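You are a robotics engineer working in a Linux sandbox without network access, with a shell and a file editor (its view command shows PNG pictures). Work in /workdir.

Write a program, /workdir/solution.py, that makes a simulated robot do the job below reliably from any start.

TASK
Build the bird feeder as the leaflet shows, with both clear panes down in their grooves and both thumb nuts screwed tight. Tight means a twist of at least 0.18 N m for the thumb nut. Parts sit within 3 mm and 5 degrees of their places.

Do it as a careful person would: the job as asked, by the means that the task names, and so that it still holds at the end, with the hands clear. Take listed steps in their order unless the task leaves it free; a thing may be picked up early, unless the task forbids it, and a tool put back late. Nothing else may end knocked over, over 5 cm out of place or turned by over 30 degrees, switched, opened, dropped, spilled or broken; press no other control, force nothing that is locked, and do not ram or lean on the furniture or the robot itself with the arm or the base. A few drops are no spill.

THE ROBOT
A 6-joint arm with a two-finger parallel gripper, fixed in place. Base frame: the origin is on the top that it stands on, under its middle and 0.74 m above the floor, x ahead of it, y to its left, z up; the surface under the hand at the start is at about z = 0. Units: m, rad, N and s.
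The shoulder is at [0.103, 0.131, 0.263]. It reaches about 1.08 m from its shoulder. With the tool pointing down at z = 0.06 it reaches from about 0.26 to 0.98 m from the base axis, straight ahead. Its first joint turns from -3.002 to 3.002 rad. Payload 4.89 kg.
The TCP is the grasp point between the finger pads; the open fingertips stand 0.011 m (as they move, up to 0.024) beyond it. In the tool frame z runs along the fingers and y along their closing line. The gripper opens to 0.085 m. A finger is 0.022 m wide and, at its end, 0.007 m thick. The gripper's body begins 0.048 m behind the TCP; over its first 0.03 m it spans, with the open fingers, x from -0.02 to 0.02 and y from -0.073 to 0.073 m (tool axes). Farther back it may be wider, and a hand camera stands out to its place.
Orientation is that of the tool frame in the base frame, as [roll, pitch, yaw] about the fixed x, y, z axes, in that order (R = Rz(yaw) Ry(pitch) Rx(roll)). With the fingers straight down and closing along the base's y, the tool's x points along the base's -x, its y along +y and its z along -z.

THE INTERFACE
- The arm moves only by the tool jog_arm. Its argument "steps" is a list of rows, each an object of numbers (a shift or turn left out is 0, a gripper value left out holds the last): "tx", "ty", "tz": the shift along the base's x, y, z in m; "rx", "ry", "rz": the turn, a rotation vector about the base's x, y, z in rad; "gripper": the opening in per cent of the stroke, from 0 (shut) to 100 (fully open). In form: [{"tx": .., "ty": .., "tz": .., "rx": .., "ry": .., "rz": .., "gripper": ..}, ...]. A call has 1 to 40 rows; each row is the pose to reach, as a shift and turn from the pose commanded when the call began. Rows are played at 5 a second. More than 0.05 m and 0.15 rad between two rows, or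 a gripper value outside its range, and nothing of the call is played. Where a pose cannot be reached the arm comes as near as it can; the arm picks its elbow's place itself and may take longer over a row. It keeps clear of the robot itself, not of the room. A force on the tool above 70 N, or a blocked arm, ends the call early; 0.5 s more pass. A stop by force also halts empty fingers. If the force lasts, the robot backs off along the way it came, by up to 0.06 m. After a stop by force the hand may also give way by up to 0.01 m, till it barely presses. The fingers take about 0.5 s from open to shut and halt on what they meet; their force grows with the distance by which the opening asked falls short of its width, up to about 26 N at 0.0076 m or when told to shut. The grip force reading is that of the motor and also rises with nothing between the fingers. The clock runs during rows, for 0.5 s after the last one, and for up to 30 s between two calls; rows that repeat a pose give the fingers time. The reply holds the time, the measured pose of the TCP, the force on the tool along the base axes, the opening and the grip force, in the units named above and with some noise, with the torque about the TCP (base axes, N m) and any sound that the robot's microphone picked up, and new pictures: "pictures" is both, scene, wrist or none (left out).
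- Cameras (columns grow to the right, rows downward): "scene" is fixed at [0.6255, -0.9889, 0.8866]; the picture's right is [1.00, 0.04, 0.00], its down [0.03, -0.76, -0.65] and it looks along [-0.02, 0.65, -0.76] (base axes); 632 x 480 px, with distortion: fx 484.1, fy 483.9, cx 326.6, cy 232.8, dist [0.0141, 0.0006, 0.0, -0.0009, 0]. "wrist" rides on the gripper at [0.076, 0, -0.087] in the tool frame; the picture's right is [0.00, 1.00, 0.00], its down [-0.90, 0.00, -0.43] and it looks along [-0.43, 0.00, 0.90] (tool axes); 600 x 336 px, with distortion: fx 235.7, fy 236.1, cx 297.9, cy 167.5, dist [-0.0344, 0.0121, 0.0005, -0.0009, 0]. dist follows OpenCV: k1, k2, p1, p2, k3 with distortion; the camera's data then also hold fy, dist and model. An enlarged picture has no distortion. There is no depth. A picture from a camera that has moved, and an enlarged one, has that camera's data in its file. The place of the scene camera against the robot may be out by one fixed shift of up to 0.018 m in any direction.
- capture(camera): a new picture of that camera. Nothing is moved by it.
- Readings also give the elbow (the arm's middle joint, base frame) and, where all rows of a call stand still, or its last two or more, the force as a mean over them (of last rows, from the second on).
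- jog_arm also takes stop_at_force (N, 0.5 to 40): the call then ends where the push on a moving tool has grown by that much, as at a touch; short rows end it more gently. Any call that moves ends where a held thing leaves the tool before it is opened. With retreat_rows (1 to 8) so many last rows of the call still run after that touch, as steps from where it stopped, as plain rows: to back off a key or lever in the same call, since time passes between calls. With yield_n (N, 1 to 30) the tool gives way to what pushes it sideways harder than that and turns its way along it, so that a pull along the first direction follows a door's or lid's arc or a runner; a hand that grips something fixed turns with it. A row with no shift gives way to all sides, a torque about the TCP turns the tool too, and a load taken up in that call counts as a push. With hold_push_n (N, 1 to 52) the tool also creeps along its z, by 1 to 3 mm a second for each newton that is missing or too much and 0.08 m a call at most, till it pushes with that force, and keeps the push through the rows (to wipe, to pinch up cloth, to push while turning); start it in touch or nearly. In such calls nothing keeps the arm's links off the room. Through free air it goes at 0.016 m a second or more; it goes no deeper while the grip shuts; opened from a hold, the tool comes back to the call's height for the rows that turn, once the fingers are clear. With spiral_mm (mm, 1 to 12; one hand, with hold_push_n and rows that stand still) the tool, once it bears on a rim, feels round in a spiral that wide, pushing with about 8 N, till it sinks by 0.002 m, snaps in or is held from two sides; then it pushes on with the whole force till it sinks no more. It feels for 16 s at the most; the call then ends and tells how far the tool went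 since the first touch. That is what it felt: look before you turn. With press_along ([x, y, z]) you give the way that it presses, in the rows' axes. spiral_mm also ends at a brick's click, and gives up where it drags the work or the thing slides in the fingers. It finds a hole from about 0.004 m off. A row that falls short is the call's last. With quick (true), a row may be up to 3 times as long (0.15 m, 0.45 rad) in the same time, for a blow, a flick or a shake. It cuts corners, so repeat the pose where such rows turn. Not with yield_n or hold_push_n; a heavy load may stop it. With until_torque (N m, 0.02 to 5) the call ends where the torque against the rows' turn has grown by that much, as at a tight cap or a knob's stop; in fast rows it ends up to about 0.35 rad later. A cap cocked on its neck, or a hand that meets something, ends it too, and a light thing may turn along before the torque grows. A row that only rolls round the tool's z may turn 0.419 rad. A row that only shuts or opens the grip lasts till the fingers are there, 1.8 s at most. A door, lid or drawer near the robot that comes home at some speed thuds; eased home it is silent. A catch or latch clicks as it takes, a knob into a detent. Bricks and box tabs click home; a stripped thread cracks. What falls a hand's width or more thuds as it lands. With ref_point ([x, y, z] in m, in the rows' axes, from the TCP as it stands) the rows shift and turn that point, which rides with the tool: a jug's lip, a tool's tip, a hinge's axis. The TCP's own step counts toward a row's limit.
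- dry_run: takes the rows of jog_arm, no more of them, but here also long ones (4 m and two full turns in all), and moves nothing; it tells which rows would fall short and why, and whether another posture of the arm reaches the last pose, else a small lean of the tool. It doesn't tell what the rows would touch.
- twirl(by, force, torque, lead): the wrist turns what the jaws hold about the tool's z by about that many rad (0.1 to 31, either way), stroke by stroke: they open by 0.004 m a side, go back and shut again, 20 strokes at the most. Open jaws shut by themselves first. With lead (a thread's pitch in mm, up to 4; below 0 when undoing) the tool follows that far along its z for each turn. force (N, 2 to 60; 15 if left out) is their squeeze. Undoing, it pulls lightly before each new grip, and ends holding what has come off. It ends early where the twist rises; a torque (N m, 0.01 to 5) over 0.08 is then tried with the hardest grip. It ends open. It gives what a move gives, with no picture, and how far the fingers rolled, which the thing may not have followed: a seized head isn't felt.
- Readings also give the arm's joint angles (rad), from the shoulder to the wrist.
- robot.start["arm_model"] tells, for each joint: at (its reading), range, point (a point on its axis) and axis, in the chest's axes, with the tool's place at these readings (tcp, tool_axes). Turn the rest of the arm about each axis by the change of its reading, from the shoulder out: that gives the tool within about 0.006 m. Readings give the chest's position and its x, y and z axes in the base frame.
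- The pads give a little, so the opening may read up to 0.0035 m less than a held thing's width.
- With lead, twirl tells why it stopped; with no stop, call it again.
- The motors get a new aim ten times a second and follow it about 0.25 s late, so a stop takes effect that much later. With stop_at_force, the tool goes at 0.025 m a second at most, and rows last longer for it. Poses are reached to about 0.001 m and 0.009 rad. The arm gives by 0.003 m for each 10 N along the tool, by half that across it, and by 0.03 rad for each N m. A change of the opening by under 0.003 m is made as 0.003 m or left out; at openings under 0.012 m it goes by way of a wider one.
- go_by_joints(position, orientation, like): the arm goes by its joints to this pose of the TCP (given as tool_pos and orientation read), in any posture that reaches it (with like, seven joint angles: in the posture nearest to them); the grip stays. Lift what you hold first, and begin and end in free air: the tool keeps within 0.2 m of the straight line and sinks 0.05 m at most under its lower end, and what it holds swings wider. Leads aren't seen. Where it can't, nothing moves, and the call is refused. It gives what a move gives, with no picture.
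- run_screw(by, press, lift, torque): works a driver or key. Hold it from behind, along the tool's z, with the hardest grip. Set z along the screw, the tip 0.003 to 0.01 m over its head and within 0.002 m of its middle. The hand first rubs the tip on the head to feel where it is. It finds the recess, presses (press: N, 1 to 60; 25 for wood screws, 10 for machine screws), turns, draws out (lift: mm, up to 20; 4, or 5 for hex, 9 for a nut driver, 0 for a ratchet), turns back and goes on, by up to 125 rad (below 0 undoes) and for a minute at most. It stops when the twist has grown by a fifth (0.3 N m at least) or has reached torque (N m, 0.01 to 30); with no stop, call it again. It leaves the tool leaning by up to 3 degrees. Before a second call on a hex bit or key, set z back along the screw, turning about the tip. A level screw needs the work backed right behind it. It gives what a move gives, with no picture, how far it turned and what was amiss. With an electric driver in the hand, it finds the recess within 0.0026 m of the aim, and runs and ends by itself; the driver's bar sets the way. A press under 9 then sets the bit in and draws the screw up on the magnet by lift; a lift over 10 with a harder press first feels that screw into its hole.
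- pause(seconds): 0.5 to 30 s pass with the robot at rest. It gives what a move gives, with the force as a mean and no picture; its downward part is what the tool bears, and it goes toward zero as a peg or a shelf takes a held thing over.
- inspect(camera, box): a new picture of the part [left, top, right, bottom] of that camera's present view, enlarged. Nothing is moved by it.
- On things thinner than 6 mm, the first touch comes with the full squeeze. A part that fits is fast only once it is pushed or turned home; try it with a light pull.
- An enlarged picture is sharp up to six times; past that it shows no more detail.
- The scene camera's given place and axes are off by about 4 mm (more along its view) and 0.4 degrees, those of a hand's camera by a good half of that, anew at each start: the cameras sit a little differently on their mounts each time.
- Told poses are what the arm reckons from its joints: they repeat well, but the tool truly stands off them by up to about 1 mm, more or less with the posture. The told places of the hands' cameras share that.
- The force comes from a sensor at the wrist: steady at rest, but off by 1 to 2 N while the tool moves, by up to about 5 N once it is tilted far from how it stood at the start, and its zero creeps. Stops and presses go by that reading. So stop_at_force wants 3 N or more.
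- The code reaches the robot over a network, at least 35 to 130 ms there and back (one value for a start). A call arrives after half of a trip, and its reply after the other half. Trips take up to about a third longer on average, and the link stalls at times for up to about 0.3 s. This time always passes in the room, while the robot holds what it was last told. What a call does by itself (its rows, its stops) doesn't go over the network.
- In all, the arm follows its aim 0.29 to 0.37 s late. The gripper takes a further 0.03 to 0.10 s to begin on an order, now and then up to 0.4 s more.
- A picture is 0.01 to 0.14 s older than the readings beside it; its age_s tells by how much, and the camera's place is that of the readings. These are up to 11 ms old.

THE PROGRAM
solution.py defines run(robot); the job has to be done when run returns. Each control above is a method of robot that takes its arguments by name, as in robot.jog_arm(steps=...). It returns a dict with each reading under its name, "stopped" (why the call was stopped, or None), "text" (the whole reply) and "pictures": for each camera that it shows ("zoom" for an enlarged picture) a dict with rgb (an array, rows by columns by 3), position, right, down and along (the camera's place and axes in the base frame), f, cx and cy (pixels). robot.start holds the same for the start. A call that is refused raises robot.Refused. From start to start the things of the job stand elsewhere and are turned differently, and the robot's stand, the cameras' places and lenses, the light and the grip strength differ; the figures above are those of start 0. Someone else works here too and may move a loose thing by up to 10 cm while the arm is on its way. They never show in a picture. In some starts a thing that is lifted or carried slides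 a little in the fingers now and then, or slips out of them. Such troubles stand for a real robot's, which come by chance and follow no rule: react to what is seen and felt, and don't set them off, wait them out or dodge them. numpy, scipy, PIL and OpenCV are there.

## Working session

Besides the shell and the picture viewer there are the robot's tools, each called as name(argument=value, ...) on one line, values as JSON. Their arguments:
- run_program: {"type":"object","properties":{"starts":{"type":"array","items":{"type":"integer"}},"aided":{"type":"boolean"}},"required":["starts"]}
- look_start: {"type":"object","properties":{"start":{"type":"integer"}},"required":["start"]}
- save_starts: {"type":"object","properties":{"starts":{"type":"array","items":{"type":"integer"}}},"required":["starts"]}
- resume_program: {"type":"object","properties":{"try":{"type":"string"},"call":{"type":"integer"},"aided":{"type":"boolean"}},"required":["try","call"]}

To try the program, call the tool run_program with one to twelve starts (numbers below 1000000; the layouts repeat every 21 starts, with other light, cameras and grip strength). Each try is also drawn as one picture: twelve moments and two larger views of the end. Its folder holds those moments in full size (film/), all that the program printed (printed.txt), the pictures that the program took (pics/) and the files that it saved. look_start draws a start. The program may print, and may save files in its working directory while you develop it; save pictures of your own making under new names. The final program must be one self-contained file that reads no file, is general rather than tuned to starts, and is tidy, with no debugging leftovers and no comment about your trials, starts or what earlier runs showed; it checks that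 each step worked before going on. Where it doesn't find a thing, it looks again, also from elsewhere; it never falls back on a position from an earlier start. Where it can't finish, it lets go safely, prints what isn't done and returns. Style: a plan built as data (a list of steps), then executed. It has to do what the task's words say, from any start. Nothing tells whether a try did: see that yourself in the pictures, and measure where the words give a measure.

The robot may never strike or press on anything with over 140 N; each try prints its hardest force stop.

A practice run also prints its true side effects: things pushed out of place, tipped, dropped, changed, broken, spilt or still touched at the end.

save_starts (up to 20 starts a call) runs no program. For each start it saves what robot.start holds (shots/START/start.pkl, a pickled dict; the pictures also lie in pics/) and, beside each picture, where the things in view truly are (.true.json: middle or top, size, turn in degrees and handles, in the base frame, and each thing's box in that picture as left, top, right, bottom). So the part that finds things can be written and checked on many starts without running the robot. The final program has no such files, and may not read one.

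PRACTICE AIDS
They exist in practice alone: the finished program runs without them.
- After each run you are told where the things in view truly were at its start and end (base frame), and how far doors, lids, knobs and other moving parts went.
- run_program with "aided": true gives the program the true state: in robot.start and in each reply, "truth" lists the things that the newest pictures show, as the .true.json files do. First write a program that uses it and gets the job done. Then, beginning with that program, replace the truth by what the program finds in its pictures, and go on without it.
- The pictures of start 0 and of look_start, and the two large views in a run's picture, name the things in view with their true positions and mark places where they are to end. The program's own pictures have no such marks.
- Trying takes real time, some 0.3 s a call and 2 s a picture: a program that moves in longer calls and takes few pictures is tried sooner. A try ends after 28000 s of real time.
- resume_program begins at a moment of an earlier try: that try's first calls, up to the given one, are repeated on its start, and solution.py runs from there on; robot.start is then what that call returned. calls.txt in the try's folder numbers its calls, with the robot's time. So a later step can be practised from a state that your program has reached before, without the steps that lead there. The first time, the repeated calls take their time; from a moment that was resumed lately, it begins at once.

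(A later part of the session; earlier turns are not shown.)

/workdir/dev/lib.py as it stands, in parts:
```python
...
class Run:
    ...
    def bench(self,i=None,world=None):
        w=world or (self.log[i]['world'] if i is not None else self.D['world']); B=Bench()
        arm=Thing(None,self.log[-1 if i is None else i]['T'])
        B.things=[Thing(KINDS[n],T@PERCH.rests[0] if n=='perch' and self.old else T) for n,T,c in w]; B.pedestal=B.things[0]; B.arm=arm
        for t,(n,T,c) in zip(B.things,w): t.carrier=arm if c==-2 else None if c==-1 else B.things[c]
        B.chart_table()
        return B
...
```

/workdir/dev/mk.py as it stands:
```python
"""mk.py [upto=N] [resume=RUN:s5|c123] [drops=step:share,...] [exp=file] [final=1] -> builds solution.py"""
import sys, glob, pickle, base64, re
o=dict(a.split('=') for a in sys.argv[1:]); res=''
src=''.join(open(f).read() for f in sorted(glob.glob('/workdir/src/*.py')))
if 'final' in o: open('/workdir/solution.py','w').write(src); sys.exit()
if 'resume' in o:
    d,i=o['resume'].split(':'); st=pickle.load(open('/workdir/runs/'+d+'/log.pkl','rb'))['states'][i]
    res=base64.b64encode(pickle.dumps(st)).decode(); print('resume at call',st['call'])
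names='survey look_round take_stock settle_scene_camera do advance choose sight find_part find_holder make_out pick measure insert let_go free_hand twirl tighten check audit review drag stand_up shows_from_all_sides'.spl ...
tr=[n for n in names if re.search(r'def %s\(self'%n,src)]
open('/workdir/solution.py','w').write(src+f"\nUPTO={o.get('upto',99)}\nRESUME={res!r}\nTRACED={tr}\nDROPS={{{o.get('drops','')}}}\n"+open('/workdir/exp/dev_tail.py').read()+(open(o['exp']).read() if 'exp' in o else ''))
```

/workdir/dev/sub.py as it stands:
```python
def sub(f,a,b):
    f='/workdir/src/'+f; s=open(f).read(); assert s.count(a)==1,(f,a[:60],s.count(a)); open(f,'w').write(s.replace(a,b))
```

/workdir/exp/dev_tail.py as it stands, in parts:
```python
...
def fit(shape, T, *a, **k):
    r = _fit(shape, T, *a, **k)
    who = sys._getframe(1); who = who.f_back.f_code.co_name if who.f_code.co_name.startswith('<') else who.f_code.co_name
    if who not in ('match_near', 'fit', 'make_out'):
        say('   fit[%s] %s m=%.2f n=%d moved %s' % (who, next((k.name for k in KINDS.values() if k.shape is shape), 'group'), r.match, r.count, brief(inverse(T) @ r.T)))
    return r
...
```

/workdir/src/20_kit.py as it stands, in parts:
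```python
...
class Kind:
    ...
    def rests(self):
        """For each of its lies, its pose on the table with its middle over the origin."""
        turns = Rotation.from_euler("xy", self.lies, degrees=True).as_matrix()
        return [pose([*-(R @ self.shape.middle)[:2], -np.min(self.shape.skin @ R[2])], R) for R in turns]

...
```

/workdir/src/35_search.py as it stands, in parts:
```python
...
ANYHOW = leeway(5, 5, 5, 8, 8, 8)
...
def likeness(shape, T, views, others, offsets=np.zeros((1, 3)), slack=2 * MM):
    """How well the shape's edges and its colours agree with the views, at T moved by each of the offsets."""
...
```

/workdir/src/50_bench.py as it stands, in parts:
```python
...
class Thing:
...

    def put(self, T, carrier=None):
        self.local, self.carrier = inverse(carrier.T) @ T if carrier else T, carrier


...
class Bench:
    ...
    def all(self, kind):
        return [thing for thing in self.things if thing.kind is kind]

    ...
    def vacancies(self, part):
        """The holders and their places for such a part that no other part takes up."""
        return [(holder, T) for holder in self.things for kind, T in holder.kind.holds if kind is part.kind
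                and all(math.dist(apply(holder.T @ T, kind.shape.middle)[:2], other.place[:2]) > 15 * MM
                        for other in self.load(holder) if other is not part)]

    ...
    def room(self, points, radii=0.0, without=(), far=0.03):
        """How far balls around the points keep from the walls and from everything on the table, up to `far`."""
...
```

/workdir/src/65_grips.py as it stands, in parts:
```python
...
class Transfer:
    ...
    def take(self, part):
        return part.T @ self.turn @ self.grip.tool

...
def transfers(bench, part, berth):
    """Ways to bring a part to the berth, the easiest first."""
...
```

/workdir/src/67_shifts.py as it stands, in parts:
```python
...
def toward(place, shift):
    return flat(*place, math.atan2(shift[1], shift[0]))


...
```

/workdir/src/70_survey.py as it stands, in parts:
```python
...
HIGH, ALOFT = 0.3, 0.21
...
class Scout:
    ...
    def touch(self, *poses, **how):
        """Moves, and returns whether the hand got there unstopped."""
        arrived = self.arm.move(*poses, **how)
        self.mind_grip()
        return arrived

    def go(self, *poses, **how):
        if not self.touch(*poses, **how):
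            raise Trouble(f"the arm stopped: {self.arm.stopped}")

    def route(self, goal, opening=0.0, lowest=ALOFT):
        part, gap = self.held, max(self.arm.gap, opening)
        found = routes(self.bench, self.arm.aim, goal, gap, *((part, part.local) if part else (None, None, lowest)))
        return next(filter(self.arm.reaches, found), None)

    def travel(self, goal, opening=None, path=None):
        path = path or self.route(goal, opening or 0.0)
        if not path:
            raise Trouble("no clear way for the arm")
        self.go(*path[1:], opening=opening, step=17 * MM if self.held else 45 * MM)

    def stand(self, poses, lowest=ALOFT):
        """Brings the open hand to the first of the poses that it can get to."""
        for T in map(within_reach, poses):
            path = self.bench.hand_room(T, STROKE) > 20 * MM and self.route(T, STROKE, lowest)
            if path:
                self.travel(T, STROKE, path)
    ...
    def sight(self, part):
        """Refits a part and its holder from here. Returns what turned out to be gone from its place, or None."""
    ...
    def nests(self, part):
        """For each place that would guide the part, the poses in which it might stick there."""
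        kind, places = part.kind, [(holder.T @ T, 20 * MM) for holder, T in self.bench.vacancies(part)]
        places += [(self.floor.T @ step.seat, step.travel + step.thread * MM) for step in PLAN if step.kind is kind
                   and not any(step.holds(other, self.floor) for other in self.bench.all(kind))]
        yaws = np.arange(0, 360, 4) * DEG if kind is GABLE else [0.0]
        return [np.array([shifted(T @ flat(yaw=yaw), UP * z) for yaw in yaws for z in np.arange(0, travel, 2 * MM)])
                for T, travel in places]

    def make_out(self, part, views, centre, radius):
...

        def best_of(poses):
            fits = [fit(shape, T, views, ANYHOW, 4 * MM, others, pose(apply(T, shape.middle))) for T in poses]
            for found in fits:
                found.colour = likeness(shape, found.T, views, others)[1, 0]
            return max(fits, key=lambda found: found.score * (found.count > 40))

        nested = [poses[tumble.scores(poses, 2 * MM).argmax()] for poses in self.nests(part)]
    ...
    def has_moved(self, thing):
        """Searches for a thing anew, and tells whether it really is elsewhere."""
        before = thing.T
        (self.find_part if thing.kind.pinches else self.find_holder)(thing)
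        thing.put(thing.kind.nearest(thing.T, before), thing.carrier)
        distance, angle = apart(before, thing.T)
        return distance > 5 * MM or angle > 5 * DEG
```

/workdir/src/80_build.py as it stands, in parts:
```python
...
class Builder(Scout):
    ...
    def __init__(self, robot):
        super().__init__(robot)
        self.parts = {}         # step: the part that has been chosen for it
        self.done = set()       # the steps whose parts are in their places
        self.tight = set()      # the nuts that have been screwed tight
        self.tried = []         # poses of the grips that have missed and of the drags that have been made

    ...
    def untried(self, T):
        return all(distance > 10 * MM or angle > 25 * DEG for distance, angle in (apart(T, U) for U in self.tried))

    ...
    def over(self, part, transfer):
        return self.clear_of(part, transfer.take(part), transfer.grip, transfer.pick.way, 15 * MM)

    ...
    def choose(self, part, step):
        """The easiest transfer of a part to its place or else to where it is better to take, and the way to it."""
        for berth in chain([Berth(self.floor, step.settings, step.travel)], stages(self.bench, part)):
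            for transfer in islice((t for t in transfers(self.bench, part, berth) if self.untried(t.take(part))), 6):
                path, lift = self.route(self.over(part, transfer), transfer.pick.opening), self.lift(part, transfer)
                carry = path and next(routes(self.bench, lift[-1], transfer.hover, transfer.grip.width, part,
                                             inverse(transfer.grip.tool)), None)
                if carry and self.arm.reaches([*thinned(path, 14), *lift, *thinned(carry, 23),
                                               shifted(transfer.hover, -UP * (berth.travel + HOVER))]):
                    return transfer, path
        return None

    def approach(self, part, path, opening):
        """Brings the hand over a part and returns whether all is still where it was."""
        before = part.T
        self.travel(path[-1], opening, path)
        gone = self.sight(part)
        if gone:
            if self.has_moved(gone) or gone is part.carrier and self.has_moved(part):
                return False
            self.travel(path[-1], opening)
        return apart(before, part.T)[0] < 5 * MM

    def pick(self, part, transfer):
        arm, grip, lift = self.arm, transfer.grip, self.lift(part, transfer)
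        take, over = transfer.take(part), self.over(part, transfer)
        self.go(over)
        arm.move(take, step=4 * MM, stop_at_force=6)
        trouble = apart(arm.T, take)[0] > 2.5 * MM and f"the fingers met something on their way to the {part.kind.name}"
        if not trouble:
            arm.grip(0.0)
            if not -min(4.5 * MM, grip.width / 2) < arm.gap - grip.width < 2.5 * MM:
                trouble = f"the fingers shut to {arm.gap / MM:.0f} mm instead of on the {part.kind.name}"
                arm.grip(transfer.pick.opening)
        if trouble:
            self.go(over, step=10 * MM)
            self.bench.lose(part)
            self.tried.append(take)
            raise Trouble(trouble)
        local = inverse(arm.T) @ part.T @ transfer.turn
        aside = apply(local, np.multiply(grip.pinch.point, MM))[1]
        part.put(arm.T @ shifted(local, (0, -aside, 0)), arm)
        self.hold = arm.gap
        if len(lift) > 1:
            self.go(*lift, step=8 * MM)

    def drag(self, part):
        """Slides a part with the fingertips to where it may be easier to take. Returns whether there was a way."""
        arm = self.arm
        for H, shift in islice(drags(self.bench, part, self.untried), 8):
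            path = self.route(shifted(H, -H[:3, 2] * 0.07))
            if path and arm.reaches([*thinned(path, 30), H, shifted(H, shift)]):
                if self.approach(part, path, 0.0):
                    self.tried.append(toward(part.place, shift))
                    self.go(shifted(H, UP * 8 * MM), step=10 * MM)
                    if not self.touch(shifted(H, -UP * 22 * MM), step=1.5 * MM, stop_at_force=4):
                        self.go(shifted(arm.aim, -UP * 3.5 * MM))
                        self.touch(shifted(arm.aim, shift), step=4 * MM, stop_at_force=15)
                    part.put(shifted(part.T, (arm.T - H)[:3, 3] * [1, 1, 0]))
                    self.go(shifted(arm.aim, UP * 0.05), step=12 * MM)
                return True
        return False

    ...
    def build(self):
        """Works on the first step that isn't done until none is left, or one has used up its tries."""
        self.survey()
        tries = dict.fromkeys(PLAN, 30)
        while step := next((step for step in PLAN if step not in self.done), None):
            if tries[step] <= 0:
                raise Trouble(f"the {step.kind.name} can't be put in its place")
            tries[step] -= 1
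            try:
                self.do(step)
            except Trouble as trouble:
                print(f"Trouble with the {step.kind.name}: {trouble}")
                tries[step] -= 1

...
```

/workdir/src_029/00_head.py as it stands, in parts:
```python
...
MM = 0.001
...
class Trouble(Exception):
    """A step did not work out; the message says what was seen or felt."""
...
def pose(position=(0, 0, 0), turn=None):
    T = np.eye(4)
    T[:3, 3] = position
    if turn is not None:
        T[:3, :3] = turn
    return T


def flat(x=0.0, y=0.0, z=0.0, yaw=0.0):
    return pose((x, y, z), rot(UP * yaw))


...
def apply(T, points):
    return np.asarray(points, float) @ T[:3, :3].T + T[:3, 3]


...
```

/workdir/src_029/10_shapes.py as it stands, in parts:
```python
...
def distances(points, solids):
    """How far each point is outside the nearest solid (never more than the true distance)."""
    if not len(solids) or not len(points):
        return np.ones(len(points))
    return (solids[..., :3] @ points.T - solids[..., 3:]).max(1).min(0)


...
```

```bash
cd /workdir; cat src/30_views.py; ls dev; cat dev/sub.py
```

```text
# ---------------------------------------------------------------- pictures

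# Hue and its spread in degrees, then the least and the most depth of colour.
COLOURS = {"brown": (47, 8, 0.28, 0.9), "wood": (62, 11, 0.13, 0.65), "red": (14, 14, 0.65, 9),
           "blue": (-138, 22, 0.25, 9), "green": (132, 25, 0.2, 9), "brass": (75, 14, 0.7, 9),
           "glass": (-175, 35, 0.07, 0.25)}
TONES = np.array([[0.3, 1, 0], [0.5, -1, 1], [0.2, 0, -1]], np.float32)     # brightness and two colour differences


def ramp(values, none, full):
    return np.clip((values - none) / (full - none), 0, 1)


def told_place(picture):
    left, _, right = np.linalg.svd(np.column_stack([picture[name] for name in ("right", "down", "along")]))
    return pose(picture["position"], left @ right)


class Mount:
    """How a camera sits on what carries it: as told, and the correction that has been found for that."""

    def __init__(self, told):
        self.told, self.twist = told, np.zeros(6)


class View:
    """A picture with its camera. `screens` are the solids of the robot that block its sight."""

    def __init__(self, picture, mount, carrier, screens):
        self.told, self.mount, self.screens = carrier @ mount.told, mount, screens
        self.focal = np.array([picture["f"], picture.get("fy", picture["f"])], float)
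        self.middle = np.array([picture["cx"], picture["cy"]], float) - 0.5
        self.dist = np.array(picture.get("dist", np.zeros(5)), float)
        self.rgb = np.ascontiguousarray(picture["rgb"])
        self.size = np.array(self.rgb.shape[1::-1])
        self.maps, self.news = {}, 1.0

    @property
    def camera(self):
        return twisted(self.told, self.mount.twist)

    @property
    def eye(self):
        return self.camera[:3, 3]

    def project(self, points):
        """Pixels of the points, and whether they lie in the picture."""
        local = apply(inverse(self.camera), points)
        depth = np.maximum(local[..., 2], 0.005)
        x, y = local[..., 0] / depth, local[..., 1] / depth
        if self.dist.any():
            k1, k2, p1, p2, k3 = self.dist
            r = np.minimum(x * x + y * y, 4)
            gain = 1 + r * (k1 + r * (k2 + r * k3))
            x, y = x * gain + 2 * p1 * x * y + p2 * (r + 2 * x * x), y * gain + 2 * p2 * x * y + p1 * (r + 2 * y * y)
        pixels = np.stack([x, y], -1) * self.focal + self.middle
        return pixels, (local[..., 2] > 0.02) & np.all((pixels > 1) & (pixels < self.size - 2), -1)

    def on_level(self, pixels, height):
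        """Where the rays through the pixels meet a level plane."""
        plain = (np.reshape(pixels, (-1, 1, 2)) - self.middle) / self.focal
        plain = cv2.undistortPoints(plain, np.eye(3), self.dist).reshape(-1, 2)
        rays = np.column_stack([plain, np.ones(len(plain))]) @ self.camera[:3, :3].T
        return self.eye + rays * (height - self.eye[2]) / np.minimum(rays[:, 2:], -1e-3)

    def sees(self, points, solids=()):
        seen = self.project(points)[1]
        seen[seen] = ~hidden(self.eye, points[seen], self.screens, grow=1.5 * MM)
        seen[seen] = ~hidden(self.eye, points[seen], solids)
        return seen

    def blurred(self, blur):
        if blur not in self.maps:
            self.maps[blur] = cv2.GaussianBlur(self.rgb.astype(np.float32), (0, 0), blur) + 14
        return self.maps[blur]

    def tones(self):
        """The picture as log brightness and two log colour ratios, which shade and exposure hardly change."""
        return np.log(self.blurred(0.8)) @ TONES

    def share(self, colour):
        """How much each pixel is of that colour, judged against the grey of the table."""
        if "hue" not in self.maps:
            tones = self.tones()
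            some = tones[::3, ::3].reshape(-1, 3)
            some = some[some[:, 0] > min(math.log(60), np.median(some[:, 0]))]
            grey = np.array([np.median(some[:, 0]), 0, 0])
            for within in (0.3, 0.15, 0.08):
                near = some[np.linalg.norm(some[:, 1:] - grey[1:], axis=1) < within]
                grey = np.median(near, 0) if len(near) > 200 else grey
            light, red, yellow = np.moveaxis(tones - grey.astype(np.float32), -1, 0)
            self.maps.update(light=light, hue=np.arctan2(yellow, red) / DEG, depth=np.hypot(red, yellow))
        if colour not in self.maps:
            if colour == "black":
                share = ramp(self.maps["light"], -0.4, -0.75) * ramp(self.maps["depth"], 0.3, 0.15)
            else:
                hue, spread, least, most = COLOURS[colour]
                share = ramp(abs(wrap(self.maps["hue"] - hue, 360)), spread * 1.7, spread)
                share *= ramp(self.maps["depth"], least / 2, least) * ramp(self.maps["depth"], most * 1.4, most)
            self.maps[colour] = share.astype(np.float32)
        return self.maps[colour]

    def beside(self, things, colour):
        """This view with the edges of known things left out, and that colour counting for little on them."""
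        view, share, news = copy.copy(self), self.share(colour).copy(), np.ones(self.size[::-1], np.float32)
        solids = np.concatenate([thing.solids for thing in things])
        for thing in things:
            points, along = outline(thing.kind.shape.edges, thing.T, self.eye)
            seen = self.sees(points, solids)
            if seen.any():
                ends = points[seen, None] + along[seen, None] * np.array([[-2 * MM], [2 * MM]])
                cv2.polylines(news, np.rint(self.project(ends)[0]).astype(np.int32), False, 0.0, 4)
                if thing.kind.shape.colour == colour:
                    hull = cv2.convexHull(np.rint(self.project(thing.skin)[0]).astype(np.int32))
                    share = np.minimum(share, cv2.fillConvexPoly(np.ones_like(share), hull, 0.5))
        view.maps, view.news = {"hue": None, colour: share}, news
        return view

    def edginess(self, spread):
        """For eight directions, how clear an edge runs that way within `spread` pixels."""
        if ("edges", spread) not in self.maps:
            tones = self.tones()
            across, down = (cv2.Sobel(tones, cv2.CV_32F, *way, scale=1 / 8) for way in ((1, 0), (0, 1)))
            xx, xy, yy = (np.sum(a * b, -1) for a, b in ((across, across), (across, down), (down, down)))
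            strength, twice = self.news * (xx + yy) / (xx + yy + 0.04 ** 2), np.arctan2(2 * xy, xx - yy)
            disc = cv2.getStructuringElement(cv2.MORPH_ELLIPSE, (2 * spread + 1,) * 2)
            maps = [strength * np.maximum(-np.cos(twice - k * math.pi / 4), 0) ** 2 for k in range(8)]
            maps = np.array([cv2.GaussianBlur(cv2.dilate(m, disc), (0, 0), 0.5 + spread / 2) for m in maps])
            self.maps["edges", spread] = (maps - 0.5 * np.roll(maps, 4, 0)).astype(np.float16)
        return self.maps["edges", spread]

    def cells(self, points):
        """Row and column of each point, held within the picture."""
        pixels = np.clip(np.rint(self.project(points)[0]), 0, self.size - 1).astype(int)
        return pixels[..., 1], pixels[..., 0]

    def directions(self, points, along):
        """Which of the eight directions each edge takes in the picture."""
        tangent = self.project(points + along * 1e-4)[0] - self.project(points)[0]
        return np.rint(np.arctan2(tangent[..., 1], tangent[..., 0]) * 8 / math.pi).astype(int) % 8

    def pixels_for(self, length, place):
        """About how many pixels a length takes at that place, as a power of two."""
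        return int(2 ** np.clip(round(math.log2(length * self.focal[0] / math.dist(place, self.eye))), 0, 4))

    def edge_offsets(self, points, along, reach):
        """Looks for an edge across each point, up to `reach` m to either side.

        Returns its offset (m), how clear it is, how squarely it is seen, the direction in space that the offset
        measures, and the pixels to a metre.
        """
        pixels = self.project(points)[0]
        slope = np.stack([(self.project(points + step * 1e-5)[0] - pixels) / 1e-5 for step in np.eye(3)], -1)
        tangent = np.einsum("nij,nj->ni", slope, along)
        length = np.linalg.norm(tangent, axis=1)
        tangent = unit(tangent)
        normal = tangent[:, ::-1] * [1, -1]
        measure = np.einsum("ni,nij->nj", normal, slope)
        scale = np.linalg.norm(measure, axis=1)
        span = np.maximum(reach * scale, 2.0)[:, None]
        stride = 0.5 if np.median(span) < 8 else 1.0
        count = int(min(np.percentile(span, 80), 60) / stride) + 3
        steps = np.arange(-count, count + 1) * stride
        picture, profile = self.blurred(0.8 if stride < 1 else 1.3), 0
        for aside in (-2, 0, 2):
            at = ((pixels + tangent * aside)[:, None] + normal[:, None] * steps[:, None]).astype(np.float32)
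            profile = profile + cv2.remap(picture, at, None, cv2.INTER_LINEAR, borderMode=cv2.BORDER_REPLICATE)
        rises = (profile[:, 2:] - profile[:, :-2]) / (2 * stride)
        change = np.linalg.norm(rises / profile.mean(1, keepdims=True) @ TONES, axis=-1)
        contrast = np.linalg.norm(rises[:, 1:-1] / profile[:, 2:-2] @ TONES, axis=-1)
        before, here, after = change[:, :-2], change[:, 1:-1], change[:, 2:]
        steps, strength = steps[2:-2], contrast ** 2 / (contrast ** 2 + 0.03 ** 2)
        worth = strength * np.exp(-(steps / span) ** 2) * ((here >= before) & (here > after) & (abs(steps) <= span))
        best = np.arange(len(points)), worth.argmax(1)
        bend = np.minimum(before[best] + after[best] - 2 * here[best], -1e-6)
        offset = steps[best[1]] + stride * np.clip((before[best] - after[best]) / (2 * bend), -0.5, 0.5)
        clear = ramp(strength[best], 0.1, 0.7) * (worth[best] > 0.03)
        return offset / scale, clear, np.minimum(length / scale * 1.5, 1), measure / scale[:, None], scale


@dataclass
class Fit:
    T: np.ndarray
    match: float            # share of the edges in sight that were found where the pose puts them
    count: int              # edge points in sight
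    colour: float = 0.0     # how much more of the thing's colour lies on it than around it

    @property
    def score(self):
        return self.match + self.colour


def fit(shape, T, views, freedom, reach=4 * MM, others=NO_SOLIDS, frame=None, mount=None, play=np.zeros(6)):
    """Moves a shape from the pose T onto the edges in the views.

    `freedom` is its leeway in the axes of `frame` (its own if left out); `others` are solids that may hide it.
    With `mount`, that camera's seat is fitted too, with the leeway `play`. Shading makes round flanks look a little
    wider or narrower than they are, so each view gets a free swell for them.
    """
    frame = T if frame is None else frame
    local, seat = inverse(frame) @ T, mount.twist if mount else None
    spread = np.maximum(np.concatenate([freedom, play, np.full(len(views), 0.5 * MM)]), 1e-8)
    state, sight = np.zeros(len(spread)), [None] * len(views)
    for turn, reach in enumerate([reach] * 2 + [max(reach * 0.7 ** k, 0.8 * MM) for k in range(1, 9)]):
        rows = []
        for i, view in enumerate(views):
            if turn % 4 == 0:
                solids = np.concatenate([shape.solids_at(T), others])
                sight[i] = thinned(shape.edges[view.sees(outline(shape.edges, T, view.eye)[0], solids)], 2500)
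            if len(sight[i]):
                points, along = outline(sight[i], T, view.eye)
                offset, clear, facing, measure, scale = view.edge_offsets(points, along, reach)
                moves = [sign * part @ F[:3, :3] for sign, F in ((1, T @ inverse(local)), (-1, view.camera))
                         for part in (measure, np.cross(points - F[:3, 3], measure))]
                outward = unit(points - apply(T, sight[i][:, :3])) * (sight[i][:, 6:] != 0)
                moves.append(np.outer(np.sum(outward * measure, 1), np.arange(len(views)) == i))
                rows.append(np.column_stack([offset, clear, facing, 0.08 * MM + 0.4 / scale, *moves]))
        if not rows:
            return Fit(T, 0.0, 0)
        rows = np.vstack(rows)
        (offset, clear, facing, noise), moves = rows[:, :4].T, rows[:, 4:] * spread
        change = np.zeros(len(spread))
        for _ in range(4):
            miss = (offset - moves @ change) / (noise + reach / 4)
            trust = clear * facing / (1 + miss ** 2) ** 2 / (3 * noise) ** 2
            change = np.linalg.solve(moves.T * trust @ moves + np.eye(len(spread)),
                                     moves.T @ (trust * offset) - state / spread)
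        state[:12] += (change * spread)[:12]
        T = twisted(frame, state[:6]) @ local
        if mount:
            mount.twist = seat + state[6:12]
    found = clear * ramp(abs(offset - moves @ change) / noise, 3, 1.5)
    return Fit(T, float(np.average(found, weights=facing + 1e-9)), len(rows))
bad1.pkl
bad2.pkl
brief.sh
c1.py
c2.py
cases.py
d1.py
eps
f1.py
f2.py
f3.py
f4.py
f5.py
lib.py
m1.py
m2.py
m3.py
mk.py
mont.py
moved.py
o.png
o2.py
ortho.py
p1.py
show.py
st.sh
stat.py
sub.py
sum.py
sv.py
t1.py
t10.py
t11.py
t12.py
t13.py
t14.py
t15.py
t16.py
t17.py
t18.py
t19.py
t2.py
t20.py
t21.py
t22.py
t23.py
t24.py
t25.py
t26.py
t27.py
t28.py
t29.py
t3.py
t4.py
t5.py
t6.py
t7.py
t8.py
t9.py
top.py
tr.sh
twist0_-0.5.pkl
twist0_0.pkl
v.py
world0.pkl
world1.pkl
world10.pkl
world12.pkl
world2.pkl
world3.pkl
world4.pkl
world5.pkl
world6.pkl
world8.pkl
worlds.pkl
worlds.py
def sub(f,a,b):
    f='/workdir/src/'+f; s=open(f).read(); assert s.count(a)==1,(f,a[:60],s.count(a)); open(f,'w').write(s.replace(a,b))
```

```bash
cd /workdir; python3 - <<'E'
exec(open('/workdir/dev/sub.py').read())
sub('70_survey.py','''    def travel(self, goal, opening=None, path=None):
        path = path or self.route(goal, opening or 0.0)
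        if not path:
            raise Trouble("no clear way for the arm")
        self.go(*path[1:], opening=opening, step=17 * MM if self.held else 45 * MM)
''','''    def travel(self, goal, opening=None, path=None):
        """Takes the hand to the goal. The empty hand comes down gently, and goes back up from what it meets."""
        path = path or self.route(goal, opening or 0.0)
        if not path:
            raise Trouble("no clear way for the arm")
        wary = not self.held and path[-1][2, 3] < min(ALOFT, path[-2][2, 3] - 2 * MM)
        self.go(*path[1:len(path) - int(wary)], opening=opening, step=17 * MM if self.held else 45 * MM)
        if wary and not self.touch(path[-1], step=5 * MM, stop_at_force=10):
            self.go(path[-2], step=20 * MM)
            raise Trouble("the hand met something on its way down")
''')
sub('80_build.py','''        before = part.T
        self.travel(path[-1], opening, path)
        gone = self.sight(part)
''','''        before = part.T
        try:
            self.travel(path[-1], opening, path)
        except Trouble:
            self.tried.append(path[-1])
            self.has_moved(self.sight(part) or part)
            raise
        gone = self.sight(part)
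''')
sub('80_build.py','''            self.tried.append(take)
''','''            self.tried.append(over)
''')
sub('80_build.py','''            for transfer in islice((t for t in transfers(self.bench, part, berth) if self.untried(t.take(part))), 6):
''','''            fresh = (transfer for transfer in transfers(self.bench, part, berth) if self.untried(self.over(part, transfer)))
            for transfer in islice(fresh, 6):
''')
sub('80_build.py','''                if self.approach(part, path, 0.0):
                    self.tried.append(toward(part.place, shift))
''','''                self.tried.append(toward(part.place, shift))
                if self.approach(part, path, 0.0):
''')
sub('80_build.py','''        self.tried = []         # poses of the grips that have missed and of the drags that have been made''',
'''        self.tried = []         # where the hand has been in vain, and the drags that have been made''')
sub('70_survey.py','''        kind, places = part.kind, [(holder.T @ T, 20 * MM) for holder, T in self.bench.vacancies(part)]
''','''        kind, slots = part.kind, [holder.T @ T for holder, T in self.bench.vacancies(part)]
        places = [(T, 20 * MM) for T in slots]
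        places += [(T @ flat(x * MM) @ rest, 2 * MM) for T in slots for rest in kind.rests[1:kind.propped]
                   for x in (-16, -8, 0, 8, 16)]
''')
sub('70_survey.py','''        def best_of(poses):
            fits = [fit(shape, T, views, ANYHOW, 4 * MM, others, pose(apply(T, shape.middle))) for T in poses]
            for found in fits:
                found.colour = likeness(shape, found.T, views, others)[1, 0]
''','''        def best_of(poses):
            fits = [fit(shape, T, views, ANYHOW, 4 * MM, others, pose(apply(T, shape.middle))) for T in poses]
            for found in fits:
                found.colour = likeness(shape, found.T, views, others)[1, 0]
                found.match *= not any(twin.shares_place(found.T) for twin in self.bench.all(part.kind))
''')
sub('50_bench.py','''    def put(self, T, carrier=None):''','''    def shares_place(self, T):
        """Whether another of its kind at T would take up much of the same room."""
        return np.mean(distances(apply(T, self.kind.shape.skin), self.solids) < 2.5 * MM) > 0.4

    def put(self, T, carrier=None):''')
sub('80_build.py','''        except Trouble as trouble:
            print("Stopped:", trouble)
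''','''        except Exception as trouble:    # whatever it is, the hand still lets go safely
            print("Stopped:", trouble)
''')
E
cat exp/dev_tail.py
```

```text
# ======================================================================== development only
import pickle, time, sys, traceback, base64
np.set_printoptions(precision=1, suppress=True, linewidth=200)
LOG, TRACE, CALLS, STATES = [], open('trace.txt', 'w'), [0], {}
KINDS = {k.name: k for k in list(globals().values()) if isinstance(k, Kind)}
def say(*a):
    print(*a, file=TRACE); TRACE.flush()
def brief(T):
    return '%s %s' % (T[:3, 3] * 1000, np.round(rotvec(T[:3, :3]) / DEG, 2).tolist())
SKIP = ('time', 'tool_pos', 'orientation', 'contact_force', 'wrist_torque', 'finger_gap', 'gripper_force', 'joint angles', 'elbow', 'chest position', 'chest axes', 'mean force')
class Rec:
    def __init__(self, robot): self.robot, self.start, self.b, self.tag, self.Refused, self.cpu, self.t = robot, robot.start, None, '', robot.Refused, time.process_time(), 0
    def __getattr__(self, name):
        def call(**kw):
            CALLS[0] += 1
            if time.process_time() - self.cpu > 8: say('   (cpu %.0f s)' % (time.process_time() - self.cpu))
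            r = getattr(self.robot, name)(**kw)
            for c, p in (r.get('pictures') or {}).items():
                p = dict(p); rgb = p.pop('rgb'); p['png'] = cv2.imencode('.webp', np.ascontiguousarray(rgb), [cv2.IMWRITE_WEBP_QUALITY, 97])[1]
                LOG.append(dict(tag=self.tag, call=CALLS[0], cam=kw.get('camera'), zoom=c == 'zoom', pic=p, T=self.b.arm.T, gap=self.b.arm.gap, truth=r.get('truth'), world=world(self.b), lost=[(t.kind.name, t.T) for t in self.b.bench.lost], twist=self.b.arm.mounts['wrist'].twist))
                say('   #%d pic %d %s %s' % (CALLS[0], len(LOG) - 1, kw.get('camera'), 'zoom' * (c == 'zoom')))
            if name == 'dry_run' and r.get('would fall short'): say('   #%d dry %s' % (CALLS[0], r['text'].replace('\n', ' ')[:200]))
            if 'tool_pos' in r and name != 'dry_run':
                opts = {k: v for k, v in kw.items() if k != 'steps'}; self.t = r['time']
                last = kw['steps'][-1] if 'steps' in kw else {}
                text = [x for x in r['text'].split('\n') if x.split(':')[0] not in SKIP and not x.startswith('joints allow')]
                text = ' | '.join(text).replace(": the force on the tool changed by as much as was asked; the commanded pose now lies on the row's line, as far along as the tool got", ' (touch)')
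                say('   #%d %s n=%d %s d=%s t=%.0f at %s F=%s tq=%s gap=%.1f g=%.0f %s%s' % (CALLS[0], name, len(kw.get('steps', [])), ','.join('%s=%s' % (k[:6], v) for k, v in opts.items() if k != 'press_along'), np.array([last.get(k, 0) for k in ('tx', 'ty', 'tz')]) * 1000, r['time'], np.array(r['tool_pos']) * 1000, np.array(r['contact_force']), np.round(r['wrist_torque'], 2).tolist(), r['finger_gap'] * 1000, r['gripper_force'], 'STOP ' if r['stopped'] else '', text[:500]))
            self.cpu = time.process_time()
            return r
        return call
def world(b, th=None):
    th = th or b.bench.things
    return [(t.kind.name, t.local.copy(), -2 if t.carrier is b.arm else th.index(t.carrier) if t.carrier else -1) for t in th]
def keep(b, key):
    th, a = b.bench.things + b.bench.lost, b.arm
    last = dict(tool_pos=a.T[:3, 3], orientation=Rotation.from_matrix(a.T[:3, :3]).as_euler('xyz'), finger_gap=a.gap, stopped=None, contact_force=a.force)
    STATES[key] = dict(call=CALLS[0], world=world(b, th), lost=len(b.bench.lost), aim=a.aim, last=last, pics=PICS, mounts={k: (m.told, m.twist.copy()) for k, m in a.mounts.items()}, table=b.bench.table, walls=b.bench.walls, hold=b.hold,
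                       done={PLAN.index(s): th.index(b.parts[s]) for s in b.done}, parts={PLAN.index(s): th.index(p) for s, p in b.parts.items() if p in th}, tight=[th.index(p) for p in b.tight if p in th])
def restore(b, state):
    th = [Thing(KINDS[n], T) for n, T, c in state['world']]
    for t, (n, T, c) in zip(th, state['world']):
        t.carrier = b.arm if c == -2 else None if c == -1 else th[c]
    n = len(th) - state['lost']
    b.bench.things, b.bench.lost, b.bench.pedestal, b.hold = th[:n], th[n:], th[0], state['hold']
    b.bench.chart_table()
    if 'walls' in state: b.bench.table, b.bench.walls = state['table'], state['walls']
    b.done, b.tight = {PLAN[s] for s in state['done']}, {th[p] for p in state['tight']}
    b.parts = {PLAN[s]: th[p] for s, p in state.get('parts', state['done']).items()}
    for k, (told, twist) in state['mounts'].items():
        b.arm.mounts[k].told, b.arm.mounts[k].twist = told, twist
    b.arm.overview.told = b.arm.mounts['scene'].told
    b.arm.aim, b.arm.moves = state['aim'], 8
class Upto(Exception): pass
def traced(cls, name):
    f = getattr(cls, name)
    def g(self, *a, **k):
        if name == 'do' and PLAN.index(a[0]) >= UPTO: raise Upto
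        if name == 'do' and a[0] is not getattr(self, 'last_step', None): self.last_step = a[0]; say('STEP', PLAN.index(a[0]), a[0].kind.name, 'call', CALLS[0], 't=%.0f' % self.arm.robot.t); keep(self, 's%d' % PLAN.index(a[0]))
        if name == 'advance': keep(self, 'c%d' % CALLS[0])
        if name != 'do': say(' > %s %s' % (name, ' '.join(getattr(getattr(x, 'kind', x), 'name', '') for x in a)), 'c%d' % CALLS[0] if name == 'advance' else '')
        old, self.arm.robot.tag = self.arm.robot.tag, name
        try:
            r = f(self, *a, **k)
        except Trouble as e:
            if not getattr(e, 'said', 0): say(' ! %s: %s' % (name, e)); e.said = 1
            raise
        finally:
            self.arm.robot.tag = old
        if name == 'check': p = a[0]; say(' < check', 'LOST' * (p not in self.bench.things), brief(inverse(p.kind.nearest(self.floor.T @ a[1].seat, p.T)) @ p.T))
        if name == 'choose' and r: t = r[0]; say(' < choose cost %.1f pinch %s lean %.0f open %.0f berth %s' % (t.cost, t.grip.pinch.point, 180 - tilt_of(t.take(a[0])) / DEG, t.pick.opening * 1000, t.berth.carrier.kind.name if t.berth.carrier else 'table'))
        if name == 'sight' and r: say(' < sight gone', r.kind.name)
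        if name in ('find_part', 'find_holder'): say(' < found', brief(a[0].T), a[0].carrier.kind.name if a[0].carrier else '')
        if name == 'make_out': say(' < make_out m=%.2f c=%.2f n=%d %s' % (r.match, r.colour, r.count, brief(r.T)))
        return r
    setattr(cls, name, g)
for _n in TRACED:
    traced(Builder, _n)
_fit = fit
def fit(shape, T, *a, **k):
    r = _fit(shape, T, *a, **k)
    who = sys._getframe(1); who = who.f_back.f_code.co_name if who.f_code.co_name.startswith('<') else who.f_code.co_name
    if who not in ('match_near', 'fit', 'make_out'):
        say('   fit[%s] %s m=%.2f n=%d moved %s' % (who, next((k.name for k in KINDS.values() if k.shape is shape), 'group'), r.match, r.count, brief(inverse(T) @ r.T)))
    return r
_sure = sure
def sure(f):
    if sys._getframe(1).f_code.co_name != 'take_stock': say('   sure? %.2f+%.2f at %s' % (f.match, f.colour, f.T[:3, 3] * 1000))
    return _sure(f)
if DROPS:
    _travel = Builder.travel
    def travel(self, goal, opening=None, path=None):
        step = next((i for i, s in enumerate(PLAN) if s not in self.done), None)
        if self.held and step in DROPS:
            share = DROPS.pop(step); path = path or self.route(goal)
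            self.go(*path[1:max(2, int(len(path) * share))], step=17 * MM); say(' * dev drop'); self.arm.grip(self.hold + 0.03); self.mind_grip()
        _travel(self, goal, opening, path)
    Builder.travel = travel
def run(robot):
    global PICS
    rec = Rec(robot)
    if -1 in DROPS:
        rng = np.random.default_rng(int(robot.start['pictures']['scene']['rgb'].sum()))
        w = np.array([1.5, 1, 1, .5, .5, 1.2, 1.2, .3, .3, 1, 1, 1, 1, 2, .6, .6, .5, .5])
        for k in rng.choice(18, DROPS.pop(-1), False, w / w.sum()):
            DROPS[int(k)] = round(float(rng.uniform(0.1, 0.3) if rng.random() < 0.55 else rng.uniform(0.3, 0.85)), 2)
        print('drops', dict(sorted(DROPS.items())))
    if RESUME:
        state = pickle.loads(base64.b64decode(RESUME)); CALLS[0] = state['call']
        pics = {c: dict(p, rgb=np.zeros(p['shape'], np.uint8)) for c, p in state['pics'].items()}
        rec.start = dict(rec.start if 'tool_pos' in rec.start else state['last'], pictures=pics)
    PICS = {c: dict({k: v for k, v in p.items() if k != 'rgb'}, shape=p['rgb'].shape) for c, p in rec.start['pictures'].items()}
    rec.b = b = Builder(rec)
    try:
        if RESUME: restore(b, state); b.survey = lambda: None
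        if 'experiment' in globals(): experiment(b)
        else:
            try: b.build()
            except Upto: pass
            except Trouble as e:
                print('Stopped:', e); say('STOPPED', e); rec.tag = 'end'; b.arm.look(); b.arm.look('scene')
            keep(b, 'end'); b.withdraw()
        print('left', [i for i, s in enumerate(PLAN[:UPTO]) if s not in b.done], 't=%.0f' % rec.t); say('END')
    except Exception as e:
        traceback.print_exc(file=TRACE); print('FAILED', repr(e))
    finally:
        TRACE.flush()
        pickle.dump(dict(log=LOG, states=STATES, world=world(b), mounts={k: (m.told, m.twist) for k, m in b.arm.mounts.items()}), open('log.pkl', 'wb'))
```

```bash
cd /workdir; python3 dev/mk.py resume=029_start67:c446 upto=13
```

```text
resume at call 446
```

resume_program(try="029_start67", call=446, aided=true)

```text
start 67: the program ran to its end; ended at 2775 s after 818 calls; force stops 0; side effects: none; picture: runs/040_start67/film.png
truly, at the start (base frame, m): feeder floor middle [0.526, -0.285, 0.085], turned -49.0 degrees; gable middle [0.355, -0.056, 0.061], turned -141.0 degrees; hopper pane middle [0.286, -0.112, 0.044], turned -51.0 degrees; perch middle [0.376, -0.441, 0.02], turned -56.0 degrees; suet peg middle [0.481, -0.543, 0.045], turned -36.0 degrees; suet roll middle [0.719, -0.659, 0.023], turned -116.0 degrees; water dish middle [0.238, -0.32, 0.017], turned 139.0 degrees; sealing washer middle [0.657, -0.475, 0.005], turned -14.0 degrees; gable middle [0.399, -0.019, 0.061], turned -141.0 degrees; hopper pane middle [0.317, -0.087, 0.044], turned -51.0 degrees; perch middle [0.412, -0.417, 0.02], turned -56.0 degrees; suet peg middle [0.509, -0.504, 0.045], turned -36.0 degrees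; suet roll middle [0.629, -0.691, 0.023], turned -43.0 degrees; water dish middle [0.189, -0.152, 0.017], turned -32.0 degrees; sealing washer middle [0.639, -0.561, 0.005], turned 46.0 degrees; seed wedge middle [0.3, -0.287, 0.013], turned -46.0 degrees
truly, at the end (base frame, m): feeder floor middle [0.526, -0.285, 0.085], turned -49.0 degrees; gable middle [0.571, -0.338, 0.073], turned 130.0 degrees; hopper pane middle [0.276, -0.117, 0.044], turned -48.0 degrees; perch middle [0.462, -0.341, 0.036], turned -49.0 degrees; suet peg middle [0.409, -0.218, 0.046], turned -30.0 degrees; suet roll middle [0.409, -0.218, 0.041], turned 48.0 degrees; water dish middle [0.576, -0.411, 0.023], turned 133.0 degrees; sealing washer middle [0.657, -0.475, 0.005], turned -14.0 degrees; gable middle [0.48, -0.233, 0.073], turned -49.0 degrees; hopper pane middle [0.305, -0.088, 0.044], turned 132.0 degrees; perch middle [0.591, -0.231, 0.036], turned -49.0 degrees; suet peg middle [0.643, -0.353, 0.046], turned -29.0 degrees; suet roll middle [0.643, -0.352, 0.041], turned -38.0 degrees; sealing washer middle [0.639, -0.561, 0.005], turned 46.0 degrees; seed wedge middle [0.525, -0.286, 0.031], turned 131.0 degrees; feeder roof middle [0.832, -0.564, 0.029], turned -56.0 degrees
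Trouble with the pane: the arm stopped: it fell short of its aim
Trouble with the pane: the fingers shut to 6 mm instead of on the pane
Stopped: the pane can't be put in its place
left [11, 12] t=2775
```

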